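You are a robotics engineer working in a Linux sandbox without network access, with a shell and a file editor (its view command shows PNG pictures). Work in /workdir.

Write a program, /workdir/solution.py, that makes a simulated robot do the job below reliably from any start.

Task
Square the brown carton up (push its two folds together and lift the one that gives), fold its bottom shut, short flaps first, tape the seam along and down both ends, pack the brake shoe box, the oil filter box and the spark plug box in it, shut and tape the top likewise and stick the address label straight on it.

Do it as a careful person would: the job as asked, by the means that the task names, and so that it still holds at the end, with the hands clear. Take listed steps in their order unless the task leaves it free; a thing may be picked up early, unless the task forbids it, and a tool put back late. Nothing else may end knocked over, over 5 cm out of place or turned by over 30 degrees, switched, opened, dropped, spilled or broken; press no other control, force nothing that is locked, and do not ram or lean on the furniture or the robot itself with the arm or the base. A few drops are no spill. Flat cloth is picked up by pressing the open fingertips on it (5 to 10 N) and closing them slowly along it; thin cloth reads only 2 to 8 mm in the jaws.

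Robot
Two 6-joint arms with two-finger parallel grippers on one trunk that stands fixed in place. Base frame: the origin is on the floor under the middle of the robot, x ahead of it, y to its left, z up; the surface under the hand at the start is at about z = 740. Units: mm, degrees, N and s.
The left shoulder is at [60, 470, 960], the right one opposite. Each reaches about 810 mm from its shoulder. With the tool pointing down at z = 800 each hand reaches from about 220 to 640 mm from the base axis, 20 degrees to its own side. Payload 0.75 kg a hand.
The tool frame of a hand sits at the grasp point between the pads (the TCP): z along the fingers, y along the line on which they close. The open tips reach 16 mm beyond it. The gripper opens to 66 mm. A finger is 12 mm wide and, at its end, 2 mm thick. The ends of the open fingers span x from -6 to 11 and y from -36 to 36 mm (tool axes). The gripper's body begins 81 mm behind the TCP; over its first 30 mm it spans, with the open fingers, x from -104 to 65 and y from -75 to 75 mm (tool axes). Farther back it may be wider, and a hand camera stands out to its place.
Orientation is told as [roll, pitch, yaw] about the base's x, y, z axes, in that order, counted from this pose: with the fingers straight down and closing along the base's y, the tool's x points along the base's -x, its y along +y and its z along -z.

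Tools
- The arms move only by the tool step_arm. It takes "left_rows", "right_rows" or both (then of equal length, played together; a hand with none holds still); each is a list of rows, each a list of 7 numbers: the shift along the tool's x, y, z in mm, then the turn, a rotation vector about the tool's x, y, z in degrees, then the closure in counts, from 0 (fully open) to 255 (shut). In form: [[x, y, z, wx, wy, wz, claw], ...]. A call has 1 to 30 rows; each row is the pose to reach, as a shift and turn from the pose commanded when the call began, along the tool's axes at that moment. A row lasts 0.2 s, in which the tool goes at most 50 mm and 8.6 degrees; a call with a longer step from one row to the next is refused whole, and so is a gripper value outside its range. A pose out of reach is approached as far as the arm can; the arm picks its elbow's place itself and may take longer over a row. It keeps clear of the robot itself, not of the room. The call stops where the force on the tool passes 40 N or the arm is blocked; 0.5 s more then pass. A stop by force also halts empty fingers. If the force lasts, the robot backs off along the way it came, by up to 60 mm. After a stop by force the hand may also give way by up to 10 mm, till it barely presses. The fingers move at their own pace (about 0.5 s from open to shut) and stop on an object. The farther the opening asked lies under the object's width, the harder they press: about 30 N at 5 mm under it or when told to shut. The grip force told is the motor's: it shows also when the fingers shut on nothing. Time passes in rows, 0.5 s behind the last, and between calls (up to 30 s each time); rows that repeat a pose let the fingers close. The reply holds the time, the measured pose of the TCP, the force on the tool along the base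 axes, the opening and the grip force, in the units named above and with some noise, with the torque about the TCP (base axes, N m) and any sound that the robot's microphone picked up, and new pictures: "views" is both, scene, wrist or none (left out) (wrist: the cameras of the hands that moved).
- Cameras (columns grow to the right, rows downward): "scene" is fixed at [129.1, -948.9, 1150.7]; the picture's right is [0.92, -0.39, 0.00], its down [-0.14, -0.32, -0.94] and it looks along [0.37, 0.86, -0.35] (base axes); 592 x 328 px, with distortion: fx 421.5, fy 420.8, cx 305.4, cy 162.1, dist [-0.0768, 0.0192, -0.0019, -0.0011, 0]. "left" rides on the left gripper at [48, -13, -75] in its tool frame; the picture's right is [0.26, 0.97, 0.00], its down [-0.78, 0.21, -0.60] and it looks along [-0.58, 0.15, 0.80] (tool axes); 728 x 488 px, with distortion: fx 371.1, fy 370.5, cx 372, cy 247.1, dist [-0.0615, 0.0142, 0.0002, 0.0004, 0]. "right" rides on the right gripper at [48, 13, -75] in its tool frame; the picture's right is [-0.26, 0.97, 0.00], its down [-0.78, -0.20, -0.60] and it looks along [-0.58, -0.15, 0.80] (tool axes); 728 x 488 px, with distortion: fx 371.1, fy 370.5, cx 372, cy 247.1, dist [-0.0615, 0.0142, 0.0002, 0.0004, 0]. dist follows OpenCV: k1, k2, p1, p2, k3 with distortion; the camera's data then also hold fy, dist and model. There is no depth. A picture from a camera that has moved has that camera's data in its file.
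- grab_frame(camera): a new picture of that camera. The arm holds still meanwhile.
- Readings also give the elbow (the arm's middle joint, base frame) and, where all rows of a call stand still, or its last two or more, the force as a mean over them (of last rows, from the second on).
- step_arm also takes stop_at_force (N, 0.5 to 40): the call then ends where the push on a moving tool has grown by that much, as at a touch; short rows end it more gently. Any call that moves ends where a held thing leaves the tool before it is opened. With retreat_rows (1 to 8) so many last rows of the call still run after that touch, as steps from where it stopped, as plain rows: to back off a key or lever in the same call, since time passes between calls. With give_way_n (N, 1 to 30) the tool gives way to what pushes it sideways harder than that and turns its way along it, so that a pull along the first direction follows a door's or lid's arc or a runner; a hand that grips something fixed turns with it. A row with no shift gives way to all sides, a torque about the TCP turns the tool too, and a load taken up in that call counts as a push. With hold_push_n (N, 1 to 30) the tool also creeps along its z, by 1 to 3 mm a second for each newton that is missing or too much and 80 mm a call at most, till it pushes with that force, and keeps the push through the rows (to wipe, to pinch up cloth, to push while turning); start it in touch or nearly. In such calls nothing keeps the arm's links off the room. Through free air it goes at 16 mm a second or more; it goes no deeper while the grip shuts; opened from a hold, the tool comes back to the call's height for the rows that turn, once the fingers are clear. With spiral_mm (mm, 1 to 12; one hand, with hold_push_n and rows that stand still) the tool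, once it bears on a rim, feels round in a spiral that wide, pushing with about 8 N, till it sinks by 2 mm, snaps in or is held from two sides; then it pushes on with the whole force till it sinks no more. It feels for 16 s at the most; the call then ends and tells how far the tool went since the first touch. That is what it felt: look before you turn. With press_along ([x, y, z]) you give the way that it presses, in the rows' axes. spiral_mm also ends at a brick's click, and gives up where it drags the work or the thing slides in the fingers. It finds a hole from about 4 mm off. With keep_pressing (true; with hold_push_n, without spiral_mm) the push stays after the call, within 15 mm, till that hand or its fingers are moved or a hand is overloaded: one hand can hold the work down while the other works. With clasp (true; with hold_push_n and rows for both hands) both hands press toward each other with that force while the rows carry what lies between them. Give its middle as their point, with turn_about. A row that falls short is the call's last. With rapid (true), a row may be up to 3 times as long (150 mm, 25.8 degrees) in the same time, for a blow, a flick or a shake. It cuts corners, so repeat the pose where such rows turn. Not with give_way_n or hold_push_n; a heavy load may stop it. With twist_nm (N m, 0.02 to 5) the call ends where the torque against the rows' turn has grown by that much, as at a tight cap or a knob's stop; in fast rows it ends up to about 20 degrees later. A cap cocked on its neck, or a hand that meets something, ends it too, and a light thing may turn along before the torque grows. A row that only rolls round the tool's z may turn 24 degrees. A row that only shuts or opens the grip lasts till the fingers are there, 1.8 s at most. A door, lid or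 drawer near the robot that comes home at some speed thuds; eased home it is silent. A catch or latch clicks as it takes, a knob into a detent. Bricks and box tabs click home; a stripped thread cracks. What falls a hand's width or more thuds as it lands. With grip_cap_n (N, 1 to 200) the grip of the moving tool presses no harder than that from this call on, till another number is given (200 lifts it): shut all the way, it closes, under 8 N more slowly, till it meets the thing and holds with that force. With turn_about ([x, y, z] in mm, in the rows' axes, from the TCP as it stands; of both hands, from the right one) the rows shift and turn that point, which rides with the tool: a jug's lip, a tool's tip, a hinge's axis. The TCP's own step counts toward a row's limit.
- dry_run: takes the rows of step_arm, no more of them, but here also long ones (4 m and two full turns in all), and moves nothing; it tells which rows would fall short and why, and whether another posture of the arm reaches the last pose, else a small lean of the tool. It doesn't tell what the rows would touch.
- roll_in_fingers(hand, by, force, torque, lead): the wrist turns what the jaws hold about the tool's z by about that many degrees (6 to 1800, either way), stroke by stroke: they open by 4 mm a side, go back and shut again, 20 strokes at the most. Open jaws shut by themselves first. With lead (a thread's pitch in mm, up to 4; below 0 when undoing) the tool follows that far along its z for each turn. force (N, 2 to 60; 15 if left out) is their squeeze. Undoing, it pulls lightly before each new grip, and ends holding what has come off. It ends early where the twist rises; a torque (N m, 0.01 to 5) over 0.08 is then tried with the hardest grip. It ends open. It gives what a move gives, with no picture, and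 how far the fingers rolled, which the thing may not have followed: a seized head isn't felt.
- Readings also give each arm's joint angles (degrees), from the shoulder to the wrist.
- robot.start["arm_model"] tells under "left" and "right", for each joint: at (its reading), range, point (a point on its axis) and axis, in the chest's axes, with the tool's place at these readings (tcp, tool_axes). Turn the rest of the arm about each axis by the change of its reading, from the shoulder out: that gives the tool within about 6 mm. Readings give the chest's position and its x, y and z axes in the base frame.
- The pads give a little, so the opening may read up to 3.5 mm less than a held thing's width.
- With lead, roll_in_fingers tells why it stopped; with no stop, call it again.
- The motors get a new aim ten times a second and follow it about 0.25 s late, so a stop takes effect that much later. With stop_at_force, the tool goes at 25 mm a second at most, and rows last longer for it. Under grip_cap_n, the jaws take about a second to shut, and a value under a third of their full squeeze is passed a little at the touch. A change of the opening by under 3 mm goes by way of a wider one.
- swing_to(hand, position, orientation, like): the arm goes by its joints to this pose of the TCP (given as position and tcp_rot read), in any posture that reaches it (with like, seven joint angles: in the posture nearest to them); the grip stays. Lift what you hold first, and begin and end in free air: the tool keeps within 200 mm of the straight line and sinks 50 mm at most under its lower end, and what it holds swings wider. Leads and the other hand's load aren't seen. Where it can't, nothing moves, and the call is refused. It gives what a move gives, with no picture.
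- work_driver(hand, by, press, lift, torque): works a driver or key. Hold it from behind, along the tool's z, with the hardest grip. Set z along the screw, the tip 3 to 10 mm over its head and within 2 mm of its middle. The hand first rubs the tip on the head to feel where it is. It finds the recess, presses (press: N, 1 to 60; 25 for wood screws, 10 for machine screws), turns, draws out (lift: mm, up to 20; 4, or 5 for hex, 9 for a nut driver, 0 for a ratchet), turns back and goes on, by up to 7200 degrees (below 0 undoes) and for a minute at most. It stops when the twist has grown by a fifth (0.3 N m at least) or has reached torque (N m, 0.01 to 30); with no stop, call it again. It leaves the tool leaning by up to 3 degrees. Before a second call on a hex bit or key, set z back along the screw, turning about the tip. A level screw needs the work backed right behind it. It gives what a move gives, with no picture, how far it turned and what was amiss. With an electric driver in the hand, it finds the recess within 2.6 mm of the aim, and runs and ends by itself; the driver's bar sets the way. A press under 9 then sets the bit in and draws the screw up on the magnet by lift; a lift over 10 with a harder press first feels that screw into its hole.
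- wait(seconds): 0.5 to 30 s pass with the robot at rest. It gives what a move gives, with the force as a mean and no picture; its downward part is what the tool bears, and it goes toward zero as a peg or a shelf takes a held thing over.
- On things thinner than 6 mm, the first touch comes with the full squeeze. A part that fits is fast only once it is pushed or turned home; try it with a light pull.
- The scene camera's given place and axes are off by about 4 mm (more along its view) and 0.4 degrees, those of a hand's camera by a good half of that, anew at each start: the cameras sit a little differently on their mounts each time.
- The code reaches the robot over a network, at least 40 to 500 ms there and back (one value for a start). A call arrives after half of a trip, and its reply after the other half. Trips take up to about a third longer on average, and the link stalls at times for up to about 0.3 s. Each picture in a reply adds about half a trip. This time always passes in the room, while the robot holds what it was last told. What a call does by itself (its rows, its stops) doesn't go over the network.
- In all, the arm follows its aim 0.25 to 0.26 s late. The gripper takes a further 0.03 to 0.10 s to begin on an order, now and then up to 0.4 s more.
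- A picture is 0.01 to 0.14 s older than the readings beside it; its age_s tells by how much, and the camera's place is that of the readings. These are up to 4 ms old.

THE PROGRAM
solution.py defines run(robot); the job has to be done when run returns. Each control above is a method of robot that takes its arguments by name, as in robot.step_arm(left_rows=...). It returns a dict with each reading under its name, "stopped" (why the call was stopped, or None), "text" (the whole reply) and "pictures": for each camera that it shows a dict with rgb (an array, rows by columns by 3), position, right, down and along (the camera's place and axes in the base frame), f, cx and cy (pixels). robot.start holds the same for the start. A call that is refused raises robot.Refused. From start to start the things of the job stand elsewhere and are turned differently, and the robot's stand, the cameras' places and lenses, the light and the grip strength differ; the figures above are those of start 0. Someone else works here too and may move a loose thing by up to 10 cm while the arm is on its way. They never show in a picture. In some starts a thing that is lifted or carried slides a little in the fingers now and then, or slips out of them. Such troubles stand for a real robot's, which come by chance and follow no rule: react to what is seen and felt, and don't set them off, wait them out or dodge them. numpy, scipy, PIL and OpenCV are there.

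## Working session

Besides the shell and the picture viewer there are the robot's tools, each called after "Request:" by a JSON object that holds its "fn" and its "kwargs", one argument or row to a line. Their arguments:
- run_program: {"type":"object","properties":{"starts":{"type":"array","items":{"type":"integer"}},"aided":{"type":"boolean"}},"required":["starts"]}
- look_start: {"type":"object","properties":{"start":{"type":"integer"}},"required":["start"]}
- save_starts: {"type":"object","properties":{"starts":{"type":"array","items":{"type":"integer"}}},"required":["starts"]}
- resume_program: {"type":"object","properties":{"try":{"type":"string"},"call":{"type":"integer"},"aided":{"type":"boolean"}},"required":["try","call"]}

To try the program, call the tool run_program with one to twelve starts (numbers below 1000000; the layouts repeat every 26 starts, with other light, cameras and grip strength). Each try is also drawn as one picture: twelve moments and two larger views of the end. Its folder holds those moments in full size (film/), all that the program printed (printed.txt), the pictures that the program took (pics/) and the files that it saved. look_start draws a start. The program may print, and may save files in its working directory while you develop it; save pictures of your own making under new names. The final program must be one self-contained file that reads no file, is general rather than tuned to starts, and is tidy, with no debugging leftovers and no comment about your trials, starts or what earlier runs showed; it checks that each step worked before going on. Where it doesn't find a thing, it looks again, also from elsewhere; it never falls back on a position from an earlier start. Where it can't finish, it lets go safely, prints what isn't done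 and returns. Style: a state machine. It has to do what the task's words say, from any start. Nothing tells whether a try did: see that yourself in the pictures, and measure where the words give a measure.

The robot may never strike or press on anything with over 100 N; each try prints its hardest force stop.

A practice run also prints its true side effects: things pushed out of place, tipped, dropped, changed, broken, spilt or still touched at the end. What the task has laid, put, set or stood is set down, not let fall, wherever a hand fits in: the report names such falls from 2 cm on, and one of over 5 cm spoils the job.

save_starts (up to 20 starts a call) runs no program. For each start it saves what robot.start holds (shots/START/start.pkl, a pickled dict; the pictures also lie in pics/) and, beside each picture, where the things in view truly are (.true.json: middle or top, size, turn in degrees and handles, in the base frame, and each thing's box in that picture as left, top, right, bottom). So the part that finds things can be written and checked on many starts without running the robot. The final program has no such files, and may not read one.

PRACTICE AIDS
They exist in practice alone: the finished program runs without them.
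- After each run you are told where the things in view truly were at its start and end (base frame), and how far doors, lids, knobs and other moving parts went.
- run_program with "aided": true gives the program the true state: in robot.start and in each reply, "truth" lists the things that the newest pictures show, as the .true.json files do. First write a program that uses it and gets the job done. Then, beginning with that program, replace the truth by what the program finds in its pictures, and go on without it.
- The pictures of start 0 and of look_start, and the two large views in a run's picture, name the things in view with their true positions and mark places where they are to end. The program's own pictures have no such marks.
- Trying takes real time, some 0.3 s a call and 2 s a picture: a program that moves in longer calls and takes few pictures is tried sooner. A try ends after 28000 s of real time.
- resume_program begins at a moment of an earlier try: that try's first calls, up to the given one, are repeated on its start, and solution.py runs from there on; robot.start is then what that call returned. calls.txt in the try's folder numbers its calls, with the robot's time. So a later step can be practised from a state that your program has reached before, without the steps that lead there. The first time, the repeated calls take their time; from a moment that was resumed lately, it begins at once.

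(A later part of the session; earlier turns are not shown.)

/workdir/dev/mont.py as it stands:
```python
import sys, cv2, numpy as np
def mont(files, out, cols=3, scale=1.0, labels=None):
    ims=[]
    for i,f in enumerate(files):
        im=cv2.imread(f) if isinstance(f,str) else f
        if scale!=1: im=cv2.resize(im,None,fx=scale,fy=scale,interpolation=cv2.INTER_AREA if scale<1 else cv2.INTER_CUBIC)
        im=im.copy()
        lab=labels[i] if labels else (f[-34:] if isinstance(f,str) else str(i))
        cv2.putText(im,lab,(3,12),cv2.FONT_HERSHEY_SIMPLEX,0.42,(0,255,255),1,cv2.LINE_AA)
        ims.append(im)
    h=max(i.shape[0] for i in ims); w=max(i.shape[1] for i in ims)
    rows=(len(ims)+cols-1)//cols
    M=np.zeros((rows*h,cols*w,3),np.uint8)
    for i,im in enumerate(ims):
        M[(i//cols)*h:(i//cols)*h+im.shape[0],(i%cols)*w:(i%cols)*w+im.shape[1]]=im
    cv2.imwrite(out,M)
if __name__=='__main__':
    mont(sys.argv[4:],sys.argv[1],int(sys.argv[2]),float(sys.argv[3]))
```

```bash
cd /workdir/fin; cat pln.py; sed -n 1,228p mot.py
```

```text
def turns(axis, degrees):
    """Rotations about one axis by many angles."""
    return Rot.from_rotvec(np.outer(degrees, axis), degrees=True).as_matrix()


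def poses_at(at, R, point):
    """Tool poses with the axes R that put the tool's `point` at `at`."""
    T = np.tile(np.eye(4), (len(R), 1, 1))
    T[:, :3, :3], T[:, :3, 3] = R, at - np.einsum('nij,nj->ni', R, np.broadcast_to(point, (len(R), 3)))
    return T


def all_axes():
    """Tool axes spread evenly over all that point level or down."""
    axes = []
    for tilt in range(0, 91, 10):
        for around in np.linspace(0, 360, 1 + int(32 * math.sin(math.radians(tilt))), endpoint=False):
            axes.append(rz(around) @ ry(tilt) @ rz(-around) @ DOWN @ turns(EZ, range(0, 360, 18)))
    return np.concatenate(axes)


AXES = all_axes()


def ik_all(shoulder, T):
    """Joint angles for many poses."""
    T = inv(shoulder) @ T
    w = T[:, :3, 3] - WRIST * T[:, :3, 2]
    r = np.hypot(w[:, 0], w[:, 1])
    c = np.clip((r * r + w[:, 2] ** 2 - UPPER ** 2 - FORE ** 2) / (2 * UPPER * FORE), -1, 1)
    bend = np.arccos(c)
    q1 = np.degrees(np.arctan2(w[:, 1], w[:, 0]))
    q2 = np.degrees(np.arctan2(r, w[:, 2]) - np.arctan2(FORE * np.sin(bend), UPPER + FORE * c)) - UPPER_BEND
    q3 = np.degrees(bend) + UPPER_BEND
    M = (turns(EZ, q1) @ turns(EY, q2 + q3)).transpose(0, 2, 1) @ T[:, :3, :3]
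    q5 = np.degrees(np.arccos(np.clip(M[:, 2, 2], -1, 1)))
    q4, q6 = np.degrees(np.arctan2(M[:, 1, 2], M[:, 0, 2])), np.degrees(np.arctan2(M[:, 2, 1], -M[:, 2, 0]))
    return np.column_stack([q1, q2, q3, q4, q5, q6])


class Key:
    """A moment of a move: the poses that would do, their costs, what must stay clear, and the push to have."""

    def __init__(self, poses, blocks, cost=0.0, width=0.0, touch=True, push=(0, 0, 0), held=()):
        self.poses, self.blocks, self.width, self.touch = np.reshape(poses, (-1, 4, 4)), list(blocks), width, touch
        self.cost, self.push, self.held = np.zeros(len(self.poses)) + cost, np.array(push, float), held

    def options(self, arm, more=(), most=200):
        """Joint angles, poses and costs of the choices that are in reach and clear, also of the boxes in `more`."""
        q = ik_all(arm.shoulder, self.poses)
        room = np.minimum(np.minimum(q - arm.offset - Q_LO, Q_HI - q + arm.offset).min(1), q[:, 2] - 22)
        cost = self.cost + (np.maximum(14 - room, 0) / 5) ** 2
        keep = np.flatnonzero(room > 3.5)
        keep = keep[np.argsort(cost[keep])][:4 * most]
        q, T, cost = q[keep], self.poses[keep], cost[keep]
        if not len(q):
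            return q, T, cost
        blocks = [*self.blocks, *more, ROBOT_STAND]
        shape = np.array([*hand_balls(self.width, 12 if self.touch else 0), *self.held])
        share = np.clip((15 - shape[:, 2]) / 60, 0.1, 1) if self.touch else 1
        world = shape[:, :3] @ T[:, :3, :3].transpose(0, 2, 1) + T[:, None, :3, 3]
        gap = ((distances(world, blocks, 56) - shape[:, 3]) / share).min(1)
        elbow = apply(arm.shoulder, turns(EZ, q[:, 0]) @ turns(EY, q[:, 1]) @ vec(60, 0, 300))
        wrist = T[:, :3, 3] - WRIST * T[:, :3, 2]
        forearm = elbow[:, None] + np.linspace(0.3, 1, 8)[:, None] * (wrist - elbow)[:, None]
        gap = np.minimum(gap, distances(forearm, blocks, 60).min(1) - 38)
        cost = cost + (np.maximum(20 - gap, 0) / 5) ** 2
        keep = np.flatnonzero(gap > 2)
        keep = keep[np.argsort(cost[keep])][:2 * most]
        return q[keep], T[keep], cost[keep]


def pointing(at, blocks, toward, spread=60.0, **more):
    """The shut fingertips at a point, the hand pointing roughly `toward`."""
    off = np.degrees(np.arccos(np.clip(AXES[:, :, 2] @ unit(toward), -1, 1)))
    near = off < spread
    return Key(poses_at(at, AXES[near], TIP - EZ), blocks, 2 * (off[near] / spread) ** 2, **more)


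class Run:
    """One hand's way through its keys: a pose, joint angles and a push for each."""

    def __init__(self, keys, poses, q, cost):
        self.poses, self.q, self.cost = poses, q, cost
        self.pushes, self.widths = [key.push for key in keys], [key.width for key in keys]


def choose(arm, keys, start=None, beside=None):
    """The cheapest smooth run through the keys, clear of the other hand's run; None if there is none."""
    layers, before, total = [], None if start is None else start[None], np.zeros(1)
    for i, key in enumerate(keys):
        at = min(i, len(beside.poses) - 1) if beside else 0
        q, T, cost = key.options(arm, hand_blocks(beside.poses[at], beside.widths[at]) if beside else ())
        if not len(q):
            return None
        if before is None:
            total, came = cost + np.abs(q - arm.q) @ vec(0, 0, 0, 1, 1, 1) / 200, None
        else:
            step = np.abs(q[:, None] - before[None])
            ways = total + (step[..., 3:] ** 2).sum(-1) / 400 + np.where(step.max(-1) > 60, np.inf, 0)
            total, came = cost + ways.min(1), ways.argmin(1)
        layers.append((q, T, came))
        before = q
    k, poses, angles = int(total.argmin()), [], []
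    for q, T, came in layers[::-1]:
        poses.insert(0, T[k])
        angles.insert(0, q[k])
        k = None if came is None else came[k]
    between = [blend(A, B, s) for A, B in zip(poses, poses[1:]) for s in (0.25, 0.5, 0.75, 1)]
    if np.isfinite(total.min()) and arm.reaches(between, angles[0]):
        return Run(keys, poses, angles, float(total.min()))
    return None


def cost_of(plan):
    """The cost of a run, or of the runs of a plan together."""
    if not plan:
        return math.inf
    return plan.cost if isinstance(plan, Run) else sum(map(cost_of, plan.values()))


# Servo model, per joint: sag (degrees per N m of weight), friction at rest and its growth with the load.
SAG = vec(0, 0.154, 0.11, 0.6, 0.4, 0)
STICK = vec(0.24, 0.15, 0.10, 0.30, 0.12, 0.42)
STICK_LOAD = vec(0, 0.07, 0.085, 0.1, 0.06, 0.5)
FLEX = vec(0, 0.02, -0.16, 0, 0, 0)
GIVE = vec(0.78, 0.2, 0.17, 0.6, 0.4, 2.0)
PARK = vec(0, -20, 115, 0, 80, 0)
OPEN, SHUT = 66.0, 0.0
NO_PUSH = np.zeros(3)


class Trouble(Exception):
    """A step did not work."""


class NoWay(Trouble):
    """An arm cannot get to a pose."""


class Stopped(Trouble):
    """The robot ended a move early."""


def other(hand):
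    return HANDS[hand == 'left']


class Arm:
    """One arm: turns true tool poses into commands, allowing for its mount, joint offsets, sag and friction."""

    def __init__(self, hand, reading):
        self.hand, self.shoulder, self.offset = hand, SHOULDER[hand], np.zeros(6)
        self.empty()
        self.take(reading)
        self.opening, self.adrift = self.width, True
        self.adopt()

    def empty(self):
        """No load (mass, centre), nothing held (name, boxes in tool axes); pushes act at the fingertips."""
        self.load, self.holds, self.held, self.point = (0.0, np.zeros(3)), None, [], TIP

    def take(self, reading):
        self.read = read_pose(self.hand, reading)
        q = ik(SHOULDER[self.hand], self.read, joints(self.hand, reading))
        self.q_read = joints(self.hand, reading) if q is None else q
        self.width = reading[self.hand + '_gripper_width']

    def adopt(self):
        """Takes the pose that the arm is in as its goal."""
        self.sent, self.q, self.goal = self.read.copy(), self.bent() + self.offset, self.actual
        self.way, self.bias, self.press = np.zeros(6), np.zeros(6), NO_PUSH

    def weight(self, q):
        T, P, A = chain(self.shoulder, q)
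        tau = np.zeros(6)
        for mass, at, n in ((0.8, (P[1] + P[2]) / 2, 2), (0.75, (P[2] + P[3]) / 2, 3),
                            (1.0, apply(T, (0, 0, -120)), 6), (self.load[0], apply(T, self.load[1]), 6)):
            d = at - P[:n]
            tau[:n] += 0.00981 * mass * (A[:n, 1] * d[:, 0] - A[:n, 0] * d[:, 1])
        return tau

    def bent(self):
        return self.q_read + FLEX * self.weight(self.q_read)

    @property
    def actual(self):
        return fk(self.shoulder, self.bent() + self.offset)

    def lag(self):
        """Where the pushing point is, seen from where it should be."""
        return apply(self.actual, self.point) - apply(self.goal, self.point)

    def blocks(self):
        held = [(self.goal @ T, half) for T, half in self.held]
        return hand_blocks(self.goal, self.width) + link_blocks(self.shoulder, self.q) + held

    def step(self, q, way, press=NO_PUSH):
        """A moment of a move, with the pose to command for it."""
        tau, (T, P, A) = self.weight(q), chain(self.shoulder, q)
        aimed = q - self.offset - (FLEX + SAG) * tau + way * (STICK + STICK_LOAD * np.abs(tau)) + self.bias
        if press.any():
            aimed += GIVE * (A * np.cross(apply(T, self.point) - P, press)).sum(1) / 1000
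        aimed = np.clip(aimed, np.maximum(Q_LO + 0.1, (-180, -180, 17, -180, -180, -180)), Q_HI - 0.1)
        return T, q, way, press, self.opening, fk(SHOULDER[self.hand], aimed)

    def row(self, opening, command):
        D = inv(self.sent) @ command
        return [*map(float, D[:3, 3]), *map(float, logm(D[:3, :3])), min(255, max(0, round(255 * (1 - opening / OPEN))))]

    def reaches(self, poses, q):
        for T in poses:
            q = ik(self.shoulder, T, q)
            if q is None or slack(q - self.offset) < 1.5:
                return False
        return True


class Body:
    """Both arms."""

    def __init__(self, robot):
        self.robot = robot
        self.arm = {h: Arm(h, robot.start) for h in HANDS}

    def call(self, name, **arguments):
        try:
            reply = getattr(self.robot, name)(**arguments)
        except self.robot.Refused as why:
            raise NoWay(f'{name} was refused: {why}')
        if 'left_position' in reply:
            for arm in self.arm.values():
                arm.take(reply)
        return reply

    def move(self, poses=None, press=None, widths=None, speed=8.0, turn=4.0, hold=0):
        """Plays tool poses, the hands in step; `press` holds the push to have at each pose, or at the last."""
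        plan = {h: np.reshape(p, (-1, 4, 4)) for h, p in (poses or {}).items()}
        for h in {**(widths or {}), **(press or {})}:
            plan.setdefault(h, self.arm[h].goal[None])
            self.arm[h].opening = (widths or {}).get(h, self.arm[h].opening)
        count, keys = max(len(p) for p in plan.values()), {}
        for h, p in plan.items():
            arm = self.arm[h]
            push = np.reshape((press or {}).get(h, arm.press), (-1, 3))
            push = push if len(push) == count else np.linspace(arm.press, push[-1], count + 1)[1:]
            keys[h] = [(arm.goal, arm.press)] + [(p[min(i, len(p) - 1)], push[i]) for i in range(count)]
        rows = {h: [] for h in plan}
        for i in range(count):
            gaps = [(*apart(k[i][0], k[i + 1][0]), np.linalg.norm(k[i + 1][1] - k[i][1])) for k in keys.values()]
            n = max(1, math.ceil((np.array(gaps) / (speed, turn, 2.0)).max() - 1e-6))
            for h, k in keys.items():
                (A, a), (B, b) = k[i], k[i + 1]
                rows[h] += [(blend(A, B, s), a + s * (b - a)) for s in np.arange(1, n + 1) / n]
        steps = {h: [] for h in plan}
        for h in plan:
            arm = self.arm[h]
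            q, way, turning = arm.q, arm.way, arm.q
            for T, push in rows[h] + rows[h][-1:] * hold:
                q = ik(arm.shoulder, T, q)
                if q is None or slack(q - arm.offset) < min(0.5, slack(arm.q - arm.offset) - 0.5):
                    raise NoWay(f'the {h} arm does not reach {np.round(T[:3, 3])}')
                moved = np.abs(q - turning) > 0.06
                way, turning = np.where(moved, np.sign(q - turning), way), np.where(moved, q, turning)
                steps[h].append(arm.step(q, way, push))
        self.send(steps)

    def play(self, plan, first, last, **how):
        """Plays the keys from `first` to `last` of each hand's run."""
        self.move({h: run.poses[first:last + 1] for h, run in plan.items()},
                  {h: run.pushes[first:last + 1] for h, run in plan.items()}, **how)

    def send(self, steps):
        spread, before = {h: [] for h in steps}, {h: self.arm[h].sent for h in steps}
        for row in zip(*steps.values()):
            n = max(1, math.ceil((np.array([apart(before[h], s[-1]) for h, s in zip(steps, row)]) / (49.0, 8.4)).max()))
            for h, s in zip(steps, row):
                spread[h] += [(*s[:-1], blend(before[h], s[-1], (k + 1) / n)) for k in range(n)]
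                before[h] = s[-1]
        total = len(next(iter(spread.values())))
        size = math.ceil(total / math.ceil(total / 30))
        for first in range(0, total, size):
            rows = {h + '_rows': [self.arm[h].row(*step[-2:]) for step in s[first:first + size]] for h, s in spread.items()}
            reply = self.call('step_arm', **rows)
            stopped = reply['stopped'] or 'out of reach' in reply['text'] and 'a pose was out of reach'
            for h, s in spread.items():
                arm = self.arm[h]
                arm.goal, arm.q, arm.way, arm.press, _, arm.sent = s[first:first + size][-1]
                if stopped:
                    arm.adopt()
                    arm.adrift = True
            if stopped:
                raise Stopped(stopped)

    def grip(self, hand, width):
        self.move(widths={hand: width}, hold=3)
        return self.arm[hand].width

    def travel(self, hand, q, blocks, width=None):
        """Goes through free air to these joint angles, round the obstacles and the other arm."""
        arm = self.arm[hand]
        width = arm.opening if width is None else width
        held = [ball for T, half in arm.held for ball in balls((-half, half), T)]
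        blocks = [*blocks, *self.arm[other(hand)].blocks()]
        if Room(arm, blocks, arm.width if held else width, held).gap(q) < 1:
            raise NoWay(f'something is where the {hand} hand has to go')
        passing = arm.opening if held else min(width, arm.opening)
        path = Room(arm, blocks, arm.width if held else passing, held).way(arm.q, q)
        if path is None:
            raise NoWay(f'the {hand} arm finds no clear way')
        arm.bias, arm.opening, steps, before = np.zeros(6), passing, [], arm.q
        for p in path:
            n = 1 + int(np.max(np.abs(p - before) / (3.5, 3.5, 4.5, 6, 6, 7)) * (1.6 if held else 1))
            way = np.where(np.abs(p - before) > 0.06, np.sign(p - before), arm.way)
            steps += [arm.step(before + s * (p - before), way) for s in np.arange(1, n + 1) / n]
            before = p
        arm.opening = width
        self.send({hand: steps + [arm.step(q, way)] * 2 * (width > passing)})
        if arm.adrift:
            self.anchor(arm)

    def anchor(self, arm):
        """Rows are relative, so after a stop the command is tied to a known pose again."""
        like = np.insert((arm.q - arm.offset) * SIGN[arm.hand], 2, 0)
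        with contextlib.suppress(NoWay):
            arm.adrift = bool(self.call('swing_to', hand=arm.hand, position=arm.sent[:3, 3].tolist(),
                                        orientation=to_rpy(arm.sent[:3, :3]).tolist(), like=like.tolist())['stopped'])

    def catch_up(self, *hands):
        """Hands that slide something over the table go on by as much as they trail."""
        with contextlib.suppress(NoWay):
            self.move({h: pose(-np.clip(self.arm[h].lag(), -15, 15) * (1, 1, 0)) @ self.arm[h].goal for h in hands}, speed=5)

    def settle(self, *hands, within=1.2):
        """Takes out what is left of the error in free air."""
        for _ in range(3):
            steps = {}
            for arm in (self.arm[h] for h in hands):
                off, turned = apart(arm.actual, arm.goal)
                if off > within or turned > within * 0.7:
                    error = arm.q - arm.bent() - arm.offset
                    big = np.abs(error) > 0.05
                    arm.bias = arm.bias + np.where(big & ((np.sign(error) == arm.way) | (np.abs(error) > 0.4)), error, 0)
                    steps[arm.hand] = [arm.step(arm.q, np.where(big, np.sign(error), arm.way), arm.press)]
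            if not steps:
                return
            self.send(steps)
```

```bash
cd /workdir/fin; cat way.py
```

```text
def tip_at(at, z, y, point=TIP):
    """The tool pose with the fingers along z, closing along y, and the tool's `point` at `at`."""
    R = aim(z, y)
    return pose(at - R @ point, R)


def leaning(R, about_x=(0,), about_y=(0,)):
    return np.array([R @ rx(a) @ ry(b) for a in about_x for b in about_y])


def one_finger(R, toward, width):
    """In tool axes, the tip of the finger that lies more `toward` a direction."""
    side = np.sign(R[:, :, 1] @ toward)
    return TIP - EZ + np.outer(side * (width / 2 + 1), EY)


def seam(carton):
    """Frame in the middle of the carton's upper face: x along the seam toward the right hand's side, z up."""
    near = carton.wall(carton.facing('right', SHORT_SIDES))
    return pose(carton.T[:3, 3] + 52.3 * EZ, rz(heading(near[:3, 2])))


def gun_on(face, x, z, lean=64.0):
    """The gun's frame with its roller at (x, z) of the seam's frame and its handle leaning ahead."""
    return face @ pose((x, 0, z), aim(EY, -EX) @ rz(lean)) @ pose(-ROLLER)


def gun_tipped(home, pitch, height, short):
    """The gun tipped up about its nose, which is `short` of its place on the table as long as the gun stands steeply."""
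    return home @ pose((150 - short * min(pitch / 30, 1), 0, height), ry(pitch)) @ pose((-150, 0, 0))


def label_grip(label, x, z, grip):
    """The tool pose with the fingertips x from the label's near end and z over it; `grip` is the hand's yaw and way up."""
    return label @ tip_at(vec(x - LABEL_LENGTH / 2, 0, z), rz(grip[0]) @ ry(25) @ EX, grip[1] * EZ)


def tippings(carton, end, via, goal, height=14.0):
    """Paths just over the table that bring one end of the carton up at `via` and go on to `goal` (x, y and turn of each)."""
    axis = EX if abs(carton.T[2, 0]) < 0.5 else EZ
    for angle in (-90, 90, -180, 180):
        if end * (carton.T[:3, :3] @ expm(angle * axis))[2, 1] > 0.9:
            stops = np.array([(*carton.T[:2, 3], 0, 0), (*via, 0), (*via, angle), (*goal, angle)])
            moments = [stops[0]]
            for a, b in zip(stops, stops[1:]):
                moments += list(np.linspace(a, b, 1 + math.ceil(np.abs((b - a) / (40, 40, 15, 15)).max()))[1:])
            path = [carton.but(pose((x, y, 0), rz(turn) @ carton.T[:3, :3] @ expm(roll * axis))) for x, y, turn, roll in moments]
            yield [carton, *[k.over_table(height) for k in path], path[-1].over_table(2)]


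GRIPPED_AT, USUAL_HOLD, HANGING, STRADDLE, HOLD_AT = -82.0, vec(-97, 0, 27, 83, -3.5), 84.0, 30.0, -90.0

# The gun has play in the fingers: these are its angles when it is pressed on the top and against the wall.
PLAY_ON_TOP, PLAY_ON_WALL = 3.5, -6.5


def strip(first):
    """The stages of a strip of tape: the roller's x and z in the seam's frame, the gun's lean, the push down and inward."""
    cut = [(113 + max(12, -26.6 * math.sin(math.radians(lean - 70.2))), -52, lean, 0, 3) for lean in (54, 46, 40, 34, 26)]
    return {'hover': [(first, 45, 64, 0, 0)], 'land': [(first, 13, 64, 0, 0), (first, 13, 64, 6, 0)],
            'along': [(x, 13, 64, 8.5, 0) for x in np.linspace(first, 106, 2 + int((106 - first) / 45))[1:]],
            'over': [(106, 18, 64, 0, 0), (137, 14, 64, 0, 0)], 'round': [(137, -6, 64, 0, 0), (128, -6, 64, 0, 0)],
            'against': [(125, -6, 64, 0, 2.5), (125, -9, 64, 0, 6)], 'down': [(125, -9, 64, 0, 6), (125, -52, 64, 0, 6)], 'cut': cut,
            'away': [(cut[-1][0], -52, 26, 0, 0), (160, -52, 26, 0, 0), (200, 80, 26, 0, 0)]}


class Planner:
    """Finds the hands' runs for the steps of the job, round the boxes in `blocks`; each plan is None if there is none."""

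    def __init__(self, arms, blocks):
        self.arm, self.blocks = arms, blocks

    def together(self, **keys):
        plan, beside = {}, None
        for hand in keys:
            plan[hand] = beside = choose(self.arm[hand], keys[hand], beside=beside)
            if not beside:
                return None
        return plan

    def passes(self, cartons, margin=8.0):
        need = min(margin, cartons[0].gap(self.blocks) - 1)
        return all(carton.gap(self.blocks) >= need for carton in cartons[1:])

    def path(self, carton, x, y, turn, stride):
        """The carton at even steps of a shift to (x, y) and a turn, on a bow if something is in the straight way."""
        shift = vec(x, y) - carton.T[:2, 3]
        for bow in ((0, 0), (-20, 0), (20, 0), (0, -25), (0, 25), (-45, 0), (45, 0)):
            steps = np.linspace(0, 1, 2 + int(max(abs(turn) / 15, np.linalg.norm(shift) / stride, 2 * any(bow))))
            path = [carton.moved(*(carton.T[:2, 3] + s * shift + math.sin(math.pi * s) * vec(*bow)), carton.yaw + s * turn) for s in steps]
            if self.passes(path):
                return path
        return None

    def viewpoint(self, hand, target, side, ranges, spread=35.0):
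        """The hand's camera looks at the target from about that side."""
        along = (AXES @ CAMERA[hand][:3, :3] @ rx(14))[:, :, 2]
        off = np.degrees(np.arccos(np.clip(along @ -unit(side), -1, 1)))
        near = off < spread
        poses = [poses_at(target - far * along[near], AXES[near], CAMERA[hand][:3, 3]) for far in ranges]
        cost = np.add.outer(np.arange(len(ranges)), 6 * (off[near] / spread) ** 2).ravel()
        return choose(self.arm[hand], [Key(np.concatenate(poses), self.blocks, cost, OPEN, False)])

    def drag(self, carton, x, y, turn):
        """Fingertips pressed on the flat carton draw it over the table; one hand will do if it need not turn."""
        path = self.path(carton, x, y, turn, 70)
        if not path:
            return None

        def keys(spot):
            at = [apply(k.T, spot + 6 * EZ) for k in path]
            pull = 4 * unit(at[-1] - at[0] + 1e-6) - 7 * EZ
            return [pointing(at[0] + 30 * EZ, self.blocks, -EZ, 50, touch=False), pointing(at[0], self.blocks, -EZ, 50, push=-7 * EZ),
                    *[pointing(p, self.blocks, -EZ, 50, push=pull) for p in at[1:]],
                    pointing(at[-1] + 30 * EZ, self.blocks, -EZ, 50, touch=False)]

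        spots = sorted((vec(a, b, 0) for a, b in ((-135, 0), (-100, 100), (-100, -100), (0, 110))), key=lambda p: -unit(p) @ path[len(path) // 2].T[1, :3])
        plan = next(filter(None, (self.together(left=keys(spot), right=keys(-spot)) for spot in spots[:3])), None)
        return plan if plan or turn else self.together(right=keys(0 * EX))

    def square(self, carton, squeeze=22.0):
        """The folds are pushed together, the right one is lifted, and the creases are bent on till the tube stays square.

        The left fingertips lie on the table and bear low on their fold; the right fingers overhang theirs.
        """
        C = pose((*carton.wall('front')[:2, 3], TABLE), rz(carton.yaw))

        def left(outward=0.0, height=0.0, push=0.0, tipped=0.0):
            return vec(110 - outward, 0, 2.4 + height) + ry(tipped) @ vec(-221, 0, 0), 45 + tipped / 4, push

        def right(angle, outward=0.0, height=0.0, push=0.0, tilt=0.0):
            return vec(113.5 + outward, 0, height - 3.5) + ry(-angle) @ vec(150, 0, 0), tilt + np.interp(angle, (18, 54), (9, 0)), push

        pushes = ((2, squeeze), (9, squeeze), (18, squeeze), (30, 4), (42, 3), (54, 2), (66, 2), (79, 1.5), (92, 1.5))
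        pairs = [(left(14, 28), right(carton.shear, 14, 28)), (left(9), right(carton.shear, 9))]
        pairs += [(left(push=push), right(max(angle, carton.shear), push=push if carton.shear < 20 else 2)) for angle, push in pushes]
        pairs += [(left(push=push, tipped=tipped), right(92, 0, -tipped / 10, push, tipped / 2.3)) for tipped, push in
                  ((12, 1.5), (24, 1.5), (36, 1.5), (46, 1.5), (28, 0), (12, 0), (0, 0))]
        pairs += [(left(22, 4), right(92, 30, tilt=10)), (left(36, 45), right(92, 50, 35, tilt=20))]
        opened = [carton.but(C @ pose(vec(0, 0, 3.5) + ry(-shear) @ vec(75, 0, 0)), shear) for shear in (30, 60, 90)]
        if min(k.gap(self.blocks) for k in opened) < 9:
            return None

        def keys(hand, y, way):
            for at, tilt, push in (pair[hand == 'right'] for pair in pairs):
                if hand == 'left':
                    T, width = tip_at(at + y * EY, ry(-tilt) @ -EZ, way * EX, TIP + 2 * way * EY), SHUT
                else:
                    T, width, push = tip_at(at + y * EY, ry(tilt) @ -EZ, -EY, vec(-1.5, 0, 15)), OPEN - 2 * abs(y), -push
                yield Key(C @ T, self.blocks, abs(y) / 150, width, push=push * C[:3, 0])

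        plans = [{hand: min((choose(self.arm[hand], list(keys(hand, y, way))) for way in ways), key=cost_of)
                  for hand, ways in zip(HANDS, ((1, -1), (1,)))} for y in (0, -22, 22)]
        return min((plan for plan in plans if all(plan.values())), key=cost_of, default=None)

    def carry(self, path):
        """The carton is clasped between the open hands and goes through these poses."""
        if not self.passes(path):
            return None
        sides = SHORT_SIDES if abs(path[0].T[2, 0]) < 0.5 else LONG_SIDES
        tilts = np.arange(-48, 49, 6)
        slant = np.tile(np.abs(np.sin(np.radians(tilts))), 2)
        best = None
        for line in (0, 1):
            def key(carton, side, off, push=0.0):
                wall = carton.wall(side)
                R = np.concatenate([leaning(aim(-wall[:3, 2], way * wall[:3, line]), about_y=tilts) for way in (1, -1)])
                poses = poses_at(wall[:3, 3] + np.outer(1.5 + off + 5 * slant, wall[:3, 2]), R, TIP)
                return Key(poses, self.blocks + carton.blocks(), 3 * slant ** 2, OPEN, off < 5, -push * wall[:3, 2])

            keys = {}
            for hand in HANDS:
                side = path[0].facing(hand, sides)
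                keys[hand] = [key(path[0], side, 22), key(path[0], side, 0), *[key(k, side, 0, 6) for k in path],
                              key(path[-1], side, 0), key(path[-1], side, 22)]
            best = min(best, self.together(**keys), key=cost_of)
        return best

    def slide(self, carton, x, y, turn):
        """Two fingertips on opposite walls move the standing carton over the table."""
        path = self.path(carton, x, y, turn, 40)
        if not path:
            return None

        def key(k, side, off, push=0.0):
            at, out = k.wall(side)[:3, 3] + 10 * EZ, k.wall(side)[:3, 2]
            return pointing(at + (1.5 + off) * out, self.blocks + k.blocks(), -out - 0.5 * EZ, touch=off < 5, push=-push * out)

        keys = {}
        for hand in HANDS:
            side = carton.moved(x, y, carton.yaw + turn / 2).facing(hand)
            keys[hand] = [key(carton, side, 20), key(carton, side, 2), *[key(k, side, 2, 4.5) for k in path],
                          key(path[-1], side, 2), key(path[-1], side, 20)]
        return self.together(**keys)

    def short_flaps(self, carton, end):
        """Each open hand folds a short flap in with one finger and pinches it against its wall, so that it stays down."""
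        keys = {}
        for hand in HANDS:
            side = carton.facing(hand, SHORT_SIDES)
            wall, upright = carton.wall(side), carton.flap(side, end, 0)
            R = np.concatenate([leaning(aim(-EZ, way * wall[:3, 2]), way * np.arange(0, 25, 6), range(-24, 25, 6)) for way in (1, -1)])

            def key(at, blocks, width=OPEN, straight=0, **more):
                poses = [poses_at(at + x * wall[:3, 0], R, one_finger(R, -wall[:3, 2], width)) for x in (-12, 0, 12)]
                cost = np.tile(straight * (R[:, :, 2] @ wall[:3, 2] / 0.2) ** 2, 3)
                return Key(np.concatenate(poses), self.blocks + blocks, cost, width, **more)

            def rest(angle):
                return carton.folded(SHORT_SIDES, end, angle).blocks((side, end))

            first = carton.flap(side, end, min(carton.flaps[side, end], 0))
            keys[hand] = [key(apply(first, (0, 54, 22)), carton.blocks(), touch=False), key(apply(first, (0, 54, 2.5)), rest(0))]
            for angle in (15, 35, 55, 75, 95):
                flap = carton.flap(side, end, angle)
                keys[hand].append(key(apply(flap, (0, 54, 2.5)), rest(angle), push=-3.5 * flap[:3, 2]))
            long_parts = carton.blocks()[:6]
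            keys[hand] += [key(apply(upright, (0, -34, -52)), rest(125), straight=2, push=-2 * EZ),
                           key(apply(upright, (0, -36, -16)), long_parts, 17, 4, push=-2 * EZ)]
        return self.together(**keys)

    def holding(self, carton, height, push=0.0):
        """The left fingertips astride the seam at its far end, leaving room for the gun."""
        face = seam(carton)
        R = np.concatenate([rz(yaw) @ leaning(aim(-EZ, way * face[:3, 1]), about_y=range(-50, 51, 10)) for way in (1, -1) for yaw in (-12, 0, 12)])
        poses = poses_at(apply(face, (HOLD_AT, 0, height + 1)), R, TIP - EZ)
        blocks = self.blocks + carton.blocks() + GUN.at(gun_on(face, -55, 13)).blocks()
        return Key(poses, blocks, (R[:, :, 2] @ face[:3, 0] - 0.5) ** 2 * 8, STRADDLE, push=-push * EZ)

    def long_flaps(self, carton, end):
        """The hands fold the long flaps, the right one first; the left ends with a fingertip on each."""
        face, keys = seam(carton), {}
        sides = {hand: carton.facing(hand, LONG_SIDES) for hand in HANDS}
        angles = {hand: np.linspace(carton.flaps[sides[hand], end] - 3, 90, count) for hand, count in zip(HANDS, (7, 6))}
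        angles['right'] = np.append(angles['right'], 90)
        stages = [carton.but(flaps={(sides[hand], end): angles[hand][i] for hand in HANDS}) for i in range(7)]

        def key(hand, stage, off, push=0.0):
            aside = np.interp(stage.flaps[sides['left'], end], (35, 75), (0, 55)) * (hand == 'right')
            flap, out = stage.flap(sides[hand], end), carton.wall(sides[hand])[:3, 2]
            blocks = self.blocks + (stage.blocks() if off > 5 else stage.blocks((sides[hand], end)))
            at = apply(flap, (0, 61, 1.5 + off)) + (HOLD_AT + aside) * face[:3, 0]
            how = dict(touch=off < 5, push=-push * flap[:3, 2])
            if hand == 'right':
                return pointing(at, blocks, -flap[:3, 2] - EZ - 0.6 * out - 0.6 * face[:3, 0], **how)
            rolls = np.linspace(0, min(90 - stage.flaps[sides[hand], end], 80), 6)
            R = np.concatenate([leaning(aim(-flap[:3, 2], way * flap[:3, 1]), way * rolls, range(-50, 51, 10)) for way in (1, -1)])
            if off > 5:
                at = at - 12 * flap[:3, 2] - 30 * R[:, :, 2]
            return Key(poses_at(at, R, one_finger(R, -flap[:3, 1], STRADDLE)), blocks, width=STRADDLE, **how)

        for hand in HANDS:
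            keys[hand] = [key(hand, stages[0], 20), key(hand, stages[0], 1), *[key(hand, stage, 1, 4.5) for stage in stages[1:]]]
        keys['left'][-1] = self.holding(stages[-1], 0, 5)
        return self.together(**keys)

    def hold(self, carton):
        return self.together(left=[self.holding(carton, 25), self.holding(carton, 0), self.holding(carton, 0, 5)])

    def brace(self, carton):
        """The left fingertips against the far wall."""
        face = seam(carton)
        return self.together(left=[pointing(apply(face, (-113.5 - off, 0, -27)), self.blocks + carton.blocks(), face[:3, 0] - EZ, touch=off < 5)
                                   for off in (25, 1)])

    def spread(self, carton):
        """The long top flaps are bent outward, to make room for the hand."""
        keys = {}
        for hand, along in zip(HANDS, (-1, 1)):
            side, ahead = carton.facing(hand, LONG_SIDES), along * seam(carton)[:3, 0]

            def key(angle, off, push=0.0, height=0.0):
                stage = carton.folded(LONG_SIDES, TOP, angle)
                flap = stage.flap(side, TOP)
                at = apply(flap, (0, 58, -1.5 - off)) - 5 * ahead + height * EZ
                return pointing(at, self.blocks + stage.blocks((side, TOP)), -EZ - 0.9 * ahead, 35, push=push * flap[:3, 2])

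            first = max(carton.flaps[long, TOP] for long in LONG_SIDES)
            keys[hand] = [key(first, 16, height=50), key(first, 16), key(first, 1),
                          *[key(angle, 1, 5) for angle in np.linspace(first, -75, 5)[1:]], key(-45, 1), key(-25, 10), key(-25, 10, height=70)]
        return self.together(**keys)

    def tape(self, carton, first, hold):
        keys = [Key(gun_on(seam(carton), x, z, lean) @ inv(gun_in_hand(np.append(hold[:4], play))), self.blocks + carton.blocks(), width=22, touch=False)
                for x, z, lean, down, inward in sum(strip(first).values(), [])
                for play in [PLAY_ON_TOP if down else PLAY_ON_WALL if inward else hold[4]]]
        return self.together(right=keys)

    def carry_gun(self, goal, hold, blocks=()):
        """The hand goes to a pose by an even turn, which keeps the hanging gun's weight from twisting it in the fingers."""
        arm = self.arm['right']
        held = [ball for T, half in GUN.at(gun_in_hand(hold)).blocks() for ball in balls((-half, half), T)]
        shifts = np.array(list(itertools.product((-80, -40, 0, 40), (-60, 0, 60), (-40, 0, 40, 80, 120))))
        keys = []
        for s in np.linspace(0, 1, 7)[1:]:
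            T, bulge = blend(arm.goal, goal, s), math.sin(math.pi * s)
            keys.append(Key([pose(bulge * shift) @ T for shift in shifts], self.blocks + list(blocks),
                            (((shifts - 40 * EZ) / 60) ** 2).sum(1), 22, False, held=held if s < 1 else ()))
        return choose(arm, keys, arm.q)

    def pick_gun(self, home):
        """The handle is gripped from above and drawn up, the nose staying on the table till the gun hangs."""
        stages = ((0, 100, 0), (0, 29, 0), (30, 150, 10), (60, 273, 20), (80, 353, 28))
        return choose(self.arm['right'], [Key(home @ pose((GRIPPED_AT + ahead, HANDLE_MIDDLE[1], z), ry(-tilt) @ DOWN), self.blocks, width=54, touch=False)
                                          for ahead, z, tilt in stages])

    def lay_gun(self, home, hold, start=None):
        """The gun's nose is set on the table, if need be short of its place, and its handle lowered."""
        def key(short, pitch, height):
            slipped = vec(*hold[:3], min(hold[3], pitch * max(hold[3] / HANGING, 1.17)), 0)
            return Key(gun_tipped(home, pitch, height, short) @ inv(gun_in_hand(slipped)), self.blocks, short / 120, 22, False)

        stages = [(HANGING, height) for height in (40, 10, 0)] + [(pitch, 0) for pitch in np.linspace(70, 0, 8)]
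        return min((choose(self.arm['right'], [key(short, *stage) for stage in stages], start) for short in (0, 35, 70, 105, 140)), key=cost_of)

    def pinch_label(self, hand, label, grip, carton):
        return choose(self.arm[hand], [Key(label_grip(label, x, z, grip), self.blocks + carton.blocks(), (grip[0] / 20) ** 2, 26)
                                       for x, z in ((-40, 12), (-15, 0), (17, 0), (18, 20), (22, 50), (22, 100))])

    def lay_label(self, hand, place, grip, carton):
        """One hand brings the label and slides out from under it while the other presses it on."""
        blocks, ahead = self.blocks + carton.blocks(), place[:3, 0]
        sunk = self.blocks + carton.over_table(-14).blocks()
        bring = [Key(label_grip(place, x, z, grip), sunk, width=12) for x, z in ((17, 100), (17, 6), (17, 6), (-10, 5), (-50, 5), (-70, 60))]
        press = [pointing(apply(place, (15, 0, z)), blocks, -EZ - ahead, 40, touch=z < 5, push=-push * EZ)
                 for z, push in ((60, 0), (30, 0), (1, 0), (1, 8), (1, 0), (30, 0))]
        return self.together(**{hand: bring, other(hand): press})

    def dab(self, at, carton):
        """The hand that does it more easily presses on a point."""
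        keys = [pointing(at + z * EZ, self.blocks + carton.blocks(), -EZ, 50, touch=z < 5, push=-push * EZ)
                for z, push in ((25, 0), (1, 0), (1, 8), (1, 0), (25, 0))]
        return min((self.together(**{hand: keys}) for hand in HANDS), key=cost_of)

    def reach_inside(self, carton):
        """Whether the left hand gets down to all of the carton's floor."""
        face, plan = seam(carton), {}
        R = np.concatenate([leaning(aim(-EZ, way * face[:3, 0]), about_y=range(-20, 21, 10)) for way in (1, -1)])
        for spot in itertools.product((-36, 36), (-35, 35)):
            plan[spot] = choose(self.arm['left'], [Key(poses_at(apply(face, (*spot, z)), R, TIP), self.blocks, width=OPEN) for z in (50, -85)])
        return plan if all(plan.values()) else None

    def pick_box(self, hand, box, carton):
        """The runs that can take a box from above, the upright grips first; each knows the hand's pose on the box as `grip`."""
        blocks, width, spare = self.blocks + carton.blocks(), min(box.size[1] + 16, OPEN), box.size[0] / 2 - 22
        turns_of_box = (0, 180, 90, 270) if box.size[0] == box.size[1] else (0, 180)
        for (roll, along), pitch, yaw in itertools.product(((0, 0), (0, spare), (0, -spare), (12, 0), (-12, 0)), (0, -10, 10, -20, 20, -30, 30), turns_of_box):
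            tips = pose(0 * EX, rz(yaw)) @ pose((along, 0, box.size[2] - min(18, box.size[2] - 8) + abs(roll) / 4), DOWN)
            hand_on = pose(0 * EX, ry(pitch)) @ pose(-TIP)
            cost = (pitch / 25) ** 2 + abs(along) / 8 + abs(roll) / 3
            at = box.T @ tips @ pose(0 * EX, rx(roll)) @ hand_on
            run = choose(self.arm[hand], [Key(raised(at, s * carton.rise(box.T)), blocks, cost, width, False) for s in (1, 0, 1)])
            if run:
                run.grip = tips @ hand_on
                yield run

    def shift_box(self, hand, box, places, costs, carton):
        """The grip on a box and the place for it that go best together: their cost, and runs to pick it up and set it down."""
        arm, blocks, best = self.arm[hand], self.blocks + carton.blocks(), (math.inf, None, None)
        rolls = (0, -6, 6, -12, 12)
        places = np.concatenate([places @ pose(box.size[1] / 2 * abs(math.radians(roll)) * EZ, rx(roll)) for roll in rolls])
        costs = np.concatenate([costs + (roll / 7) ** 2 for roll in rolls])
        for pick in sorted(self.pick_box(hand, box, carton), key=cost_of):
            if pick.cost + min(costs, default=0) > best[0]:
                break
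            _, poses, cost = Key(places @ pick.grip, blocks, costs, box.size[1] + 8, False).options(arm)
            for T, spent in zip(poses[:6], cost):
                put = choose(arm, [Key(raised(T, s * carton.rise(T)), blocks, width=box.size[1] + 8, touch=False) for s in (1, 0.5, 0)])
                if put and pick.cost + put.cost + spent < best[0]:
                    best = (pick.cost + put.cost + spent, pick, put)
        return best


def footprints(box, xs, ys, yaws, frame):
    """Frames for a box on a grid in a frame, and points round its foot in each."""
    local = np.array([pose((x, y, 0), rz(yaw)) for yaw in yaws for x in xs for y in ys])
    rim = box.at(np.eye(4)).rim()
    return frame @ local, local[:, :2, 3], rim @ local[:, :3, :3].transpose(0, 2, 1) + local[:, None, :3, 3]


# Where each box goes: along and across the carton, and whether it lies on the first box.
PACKING = {'brake shoe box': (35, 0, False), 'oil filter box': (28, 8, False), 'spark plug box': (23, 0, True)}
FLOOR = 7.0


def room_in_carton(rim, top):
    """How far a box's rim, in the seam's frame, is from the long walls and from where the short flaps sweep."""
    swept = math.sqrt(max(FLAP ** 2 - (TABLE + FLOOR + 95 - top) ** 2, 0))
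    return 75.5 - np.abs(rim[..., 1]).max(-1), LONG / 2 - swept - np.abs(rim[..., 0]).max(-1)


def places_in(carton, name, box, packed):
    """Where a box can go in the carton, on its floor or on a box that is large enough, and what each place costs."""
    face, found = seam(carton), []
    for under in [None] + [mate for mate in packed if min(mate.size[:2] - box.size[:2]) > 10]:
        level = under.T[2, 3] + under.size[2] if under else TABLE + FLOOR
        frame = raised(face, level + 3 - face[2, 3])
        places, at, rim = footprints(box, range(-60, 61, 2), range(-45, 46, 5), range(0, 180, 30), frame)
        side, ends = room_in_carton(rim, level + box.size[2])
        keep = (side > 4) & (ends > 2)
        points = apply(frame, rim[keep])
        gap = distances(points, [b for mate in packed if mate is not under for b in mate.blocks()], 20, -np.inf).min(1)
        if under:
            gap = np.minimum(gap, 8 + (under.size[:2] / 2 - np.abs(apply(inv(under.T), points)[..., :2])).min((1, 2)))
        *best, stacked = PACKING[name]
        cost = np.linalg.norm((np.abs(at[keep]) - best) * (1.5, 0.2), axis=1) + (np.maximum(12 - np.minimum(gap, side[keep]), 0) / 3) ** 2
        found.append((places[keep][gap > 4], cost[gap > 4] + 20 * (stacked != bool(under))))
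    return [np.concatenate(part) for part in zip(*found)]
```

```bash
cd /workdir/dev; cat rl.py; cat t_dbg.py; grep -nE '^(25[5-9]|26[0-9]) ' ../runs/061_start36/det.txt | cut -c1-260; grep -E '#2[456][0-9] hold' ../runs/061_start36/out.txt; echo; grep -E '^(37[3-9]) ' -A1 ../runs/061_start26/det.txt | cut -c1-330; sed -n '/^376 /,/^378 /p' ../runs/061_start26/det.txt | cut -c1-400
```

```text
# helpers to load the views of a real run
import sys,pickle,glob,os,time,zlib,io,json
sys.path.insert(0,'/workdir/dev')
from mont import mont
for f in 'kin vis geo pln mot per cal obj eye way job'.split(): exec(compile(open(f'/workdir/fin/{f}.py').read(),f,'exec'))
np.set_printoptions(suppress=True, precision=1, linewidth=200)
class Un(pickle.Unpickler):
    def persistent_load(s,p): return None if p=='ROBOT' else globals().get(p.replace('Prism','Solid'),object)
def load(f): return Un(io.BytesIO(zlib.decompress(open(f,'rb').read()))).load()
class Run_:
    def __init__(s,name):
        s.d=glob.glob(f'/workdir/runs/{name}')[0]
        s.ns=sorted(int(os.path.basename(f)[1:-3]) for f in glob.glob(s.d+'/v[0-9]*.pk'))
        s.pics=sorted((f for f in glob.glob(s.d+'/pics/*.png')),key=lambda f:int(os.path.basename(f).split('_')[0]))[-len(s.ns):]
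        s.cks={int(os.path.basename(f)[2:].split('_')[0]):f for f in sorted(glob.glob(s.d+'/ck*.pk'),key=os.path.getmtime)}
        s.job=load(s.cks[max(s.cks)])[0]
    def ck(s,n): return load(s.cks[n])[0]
    def view(s,n):
        m=load(f'{s.d}/v{n:03d}.pk'); f=s.pics[s.ns.index(n)]; assert m['camera'] in f,(f,m['camera'])
        pic=json.load(open(f[:-4]+'.json')); pic['rgb']=cv2.imread(f)[...,::-1]
        v=View(m['camera'],pic); v.robot,v.q,v.open,v.m,v.n=m['robot'],m['q'],m['open'],m,n
        s.job.eyes.prepare(v); v.T=m['T']; return v
def overlay(v,shape,s=1,around=(),im=None,col=(255,0,0),match=True):
    if im is None: im=cv2.resize(v.rgb[...,::-1],None,fx=s,fy=s,interpolation=cv2.INTER_CUBIC).copy()
    dot=lambda p,c:cv2.circle(im,tuple(int(a) for a in ((p+.5)*s-.5)*8),8,c,-1,cv2.LINE_AA,3)
    for p in v.project(outline(v,shape,list(around),1.5)[2]):
        if abs(p).max()<2000: dot(p,col)
    if match:
        m=Match(v,shape,list(around),5,4)
        for p in (m.px if len(m.part) else []): dot(p,(0,255,0))
    return im
# t_dbg.py state n: run from pickled state, show the last choose() calls before the failure
exec(open('/workdir/dev/dry2.py').read().split("if __name__")[0])
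def load(n,st): return pickle.load(open(f'/tmp/dj/{n}_{st}.pkl','rb'))
HIST=[]; _choose=choose
def choose(arm,keys,start=None,beside=None):
    r=_choose(arm,keys,start,beside); HIST.append((arm,keys,beside,r)); del HIST[:-400]; return r
def explain(arm,keys,beside,r):
    out=[]
    for i,k in enumerate(keys):
        at=min(i,len(beside.poses)-1) if beside else 0
        q=ik_all(arm.shoulder,k.poses); room=np.minimum(np.minimum(q-arm.offset-Q_LO,Q_HI-q+arm.offset).min(1),q[:,2]-22)
        n=len(k.options(arm,hand_blocks(beside.poses[at],beside.widths[at]) if beside else ())[0])
        out.append(f'{(room>3.5).sum()}/{n}'+(f'{q[room.argmax()].round()}@{k.poses[room.argmax()][:3,3].round()}' if n==0 else ''))
    return arm.hand[0]+' '+(f'{r.cost:.0f} ' if r else 'None ')+' '.join(out)
def run_until_fail(n,st):
    J=load(n,st); st=getattr(J,st)
    try:
        while st: st=J.enter(st)
    except Exception as e: print(n,repr(e),{a[:5]:(*b.T[:2,3].round().tolist(),round(heading(b.T[:3,0]))) for a,b in J.things.items()},'carton',J.carton.T[:2,3],J.carton.yaw)
    return J
if __name__=='__main__':
    for n in map(int,sys.argv[3:]):
        J=run_until_fail(n,sys.argv[1])
        for h in HIST[-int(sys.argv[2]):]: print('  ',explain(*h)[:300])
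237:255 t675 <lambda>:2622>tape:2303>move:664>call2:2562 rows2   | l at[464. -21. 892.] lag[8.2 4.5 0.5] p[0. 0. 0.] F[-5.  8.  2.] w0.0 | r at[ 363. -255.  870.] lag[ 4.8 -4.7  2.6] p[0. 0. 0.] F[-4. -5.  1.] w25.8
238:256 t681 <lambda>:2622>tape:2304>roll:2281>move:664>call2:2562 rows29   | r at[ 331. -308.  997.] lag[ 0.6  5.  -1.6] p[0. 0. 0.] F[ -3.   1. -10.] w23.1
239:257 t682 <lambda>:2622>tape:2305>move:664>call2:2562 rows3   | l at[466.  -3. 892.] lag[0.  0.6 0.7] p[0. 0. 0.] F[11. -8. -4.] w0.0
240:258 t688 <lambda>:2622>tape:2306>lay_gun:2066>carry_gun:2060>move:664>call2:2562 rows22   | r at[ 551. -507.  795.] lag[-0.1  3.8 -5.4] p[0. 0. 0.] F[-0. -0. -0.] w21.8
241:259 t689 <lambda>:2622>tape:2306>lay_gun:2066>carry_gun:2061>settle:745>call2:2562 rows1   | r at[ 551. -509.  801.] lag[0.4 1.5 0.8] p[0. 0. 0.] F[ 2. -1. -8.] w21.8
242:260 t690 <lambda>:2622>tape:2306>lay_gun:2066>carry_gun:2061>settle:745>call2:2562 rows1   | r at[ 552. -508.  801.] lag[0.9 2.8 1.3] p[0. 0. 0.] F[ 7.  0. -4.] w21.8
243:261 t691 <lambda>:2622>tape:2306>lay_gun:2066>carry_gun:2061>settle:745>call2:2562 rows1   | r at[ 551. -515.  799.] lag[ 0.6 -3.9 -0.7] p[0. 0. 0.] F[ 0. -0. -1.] w21.8
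245:263 t694 <lambda>:2622>tape:2306>lay_gun:2068>move:664>call2:2562 rows5   | r at[ 538. -483.  760.] lag[-2.3  0.9 -2.5] p[0. 0. 0.] F[2. 0. 0.] w21.8
246:264 t699 <lambda>:2622>tape:2306>lay_gun:2070>move:664>call2:2562 rows22   | r at[ 378. -567.  703.] lag[23.7 -6.  20.8] p[0. 0. 0.] F[-0.  2. 14.] w25.8
247:265 t704 <lambda>:2622>tape:2306>lay_gun:2070>move:664>call2:2562 rows21   | r at[ 268. -560.  749.] lag[ 6.4 -4.6  1.7] p[0. 0. 0.] F[1. 0. 2.] w15.8
248:266 t706 <lambda>:2622>tape:2306>lay_gun:2071>leave_gun:2078>grip:694>move:664>call2:2562 rows4   | r at[ 265. -560.  748.] lag[ 4.  -4.1  0.7] p[0. 0. 0.] F[-0.  1.  1.] w66.0
249:267 t708 <lambda>:2622>tape:2306>lay_gun:2071>leave_gun:2079>move:664>call2:2562 rows7   | r at[ 264. -557.  829.] lag[ 2.1 -1.2  2.1] p[0. 0. 0.] F[-1.  1. -4.] w66.0
251:269 t714 <lambda>:2622>tape:2306>lay_gun:2071>leave_gun:2081>search:1838>views_of:1794>begin:1774>travel:716>call2:2562 rows22   | l at[ 425. -172. 1037.] lag[-0.5 -0.3  0.5] p[0. 0. 0.] F[-8. 10.  0.] w0.0
  #241 hold [-98.6  -0.7  21.1  99.2   5.4] 0.61 n141 [ 2.3 -4.1  2.7]
  #244 hold [-101.1    0.1   23.2   97.9   -2.6] 0.64 n166 [ 0.9 -5.3  0.7]
  #251 hold [-100.9    1.8   22.9   96.3   -8.8] 0.53 n147 [ 1.1 -5.1  0.2]
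  #262 hold [-104.     0.1   22.1   99.1   -1.4] 0.74 n203 [ 4.  -5.3  0.8]

374 t970 <lambda>:2622>pack:2367>move_box:1982>close_in:1870>begin:1774>travel:716>call2:2562 rows21   | l at[250. 270. 818.] lag[-1.  -0.7  0. ] p[0. 0. 0.] F[ 4. -4. -3.] w66.0
  #375 sight spark[250. 274.][-1.9  4.2  0.5] 
376 t972 <lambda>:2622>pack:2367>move_box:1983>move:664>call2:2562 rows6   | l at[249. 274. 776.] lag[-0.7 -0.3 -0.3] p[0. 0. 0.] F[ 0. -2.  3.] w40.0
   TEXT left hand out of reach, approached as far as the arm can: row 6 (row 6: the arm would meet the robot's body; short by 7.0 mm and 0.0 degrees)
--
377 t974 <lambda>:2622>pack:2367>move_box:1985>move:664>call2:2562 rows6   | l at[250. 274. 755.] lag[0. 0. 0.] p[0. 0. 0.] F[ 1. -1.  3.] w40.0
378 t975 <lambda>:2622>recover:2479>let_go:2458>move:664>call2:2562 rows1   | l at[250. 273. 755.] lag[ 0.3 -0.5 -0.1] p[0. 0. 0.] F[-1. -2. -3.] w40.0 | r at[ 291. -132.  970.] lag[-2.6 -3.5  0.9] p[0. 0. 0.] F[-0.  1.  0.] w66.0
379 t977 <lambda>:2622>recover:2479>let_go:2462>grip:694>move:664>call2:2562 rows4   | l at[251. 273. 755.] lag[ 0.3 -0.4 -0. ] p[0. 0. 0.] F[ 0. -1. -2.] w52.0
380 t979 <lambda>:2622>recover:2479>let_go:2463>move:664>call2:2562 rows9   | l at[250. 272. 819.] lag[ 0.1  1.7 -0.8] p[0. 0. 0.] F[-1.  1. -5.] w52.0
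376 t972 <lambda>:2622>pack:2367>move_box:1983>move:664>call2:2562 rows6   | l at[249. 274. 776.] lag[-0.7 -0.3 -0.3] p[0. 0. 0.] F[ 0. -2.  3.] w40.0
   TEXT left hand out of reach, approached as far as the arm can: row 6 (row 6: the arm would meet the robot's body; short by 7.0 mm and 0.0 degrees)
  #377 TROUBLE a pose was out of reach pack:2367>move_box:1985>move:664>send:691
377 t974 <lambda>:2622>pack:2367>move_box:1985>move:664>call2:2562 rows6   | l at[250. 274. 755.] lag[0. 0. 0.] p[0. 0. 0.] F[ 1. -1.  3.] w40.0
378 t975 <lambda>:2622>recover:2479>let_go:2458>move:664>call2:2562 rows1   | l at[250. 273. 755.] lag[ 0.3 -0.5 -0.1] p[0. 0. 0.] F[-1. -2. -3.] w40.0 | r at[ 291. -132.  970.] lag[-2.6 -3.5  0.9] p[0. 0. 0.] F[-0.  1.  0.] w66.0
```

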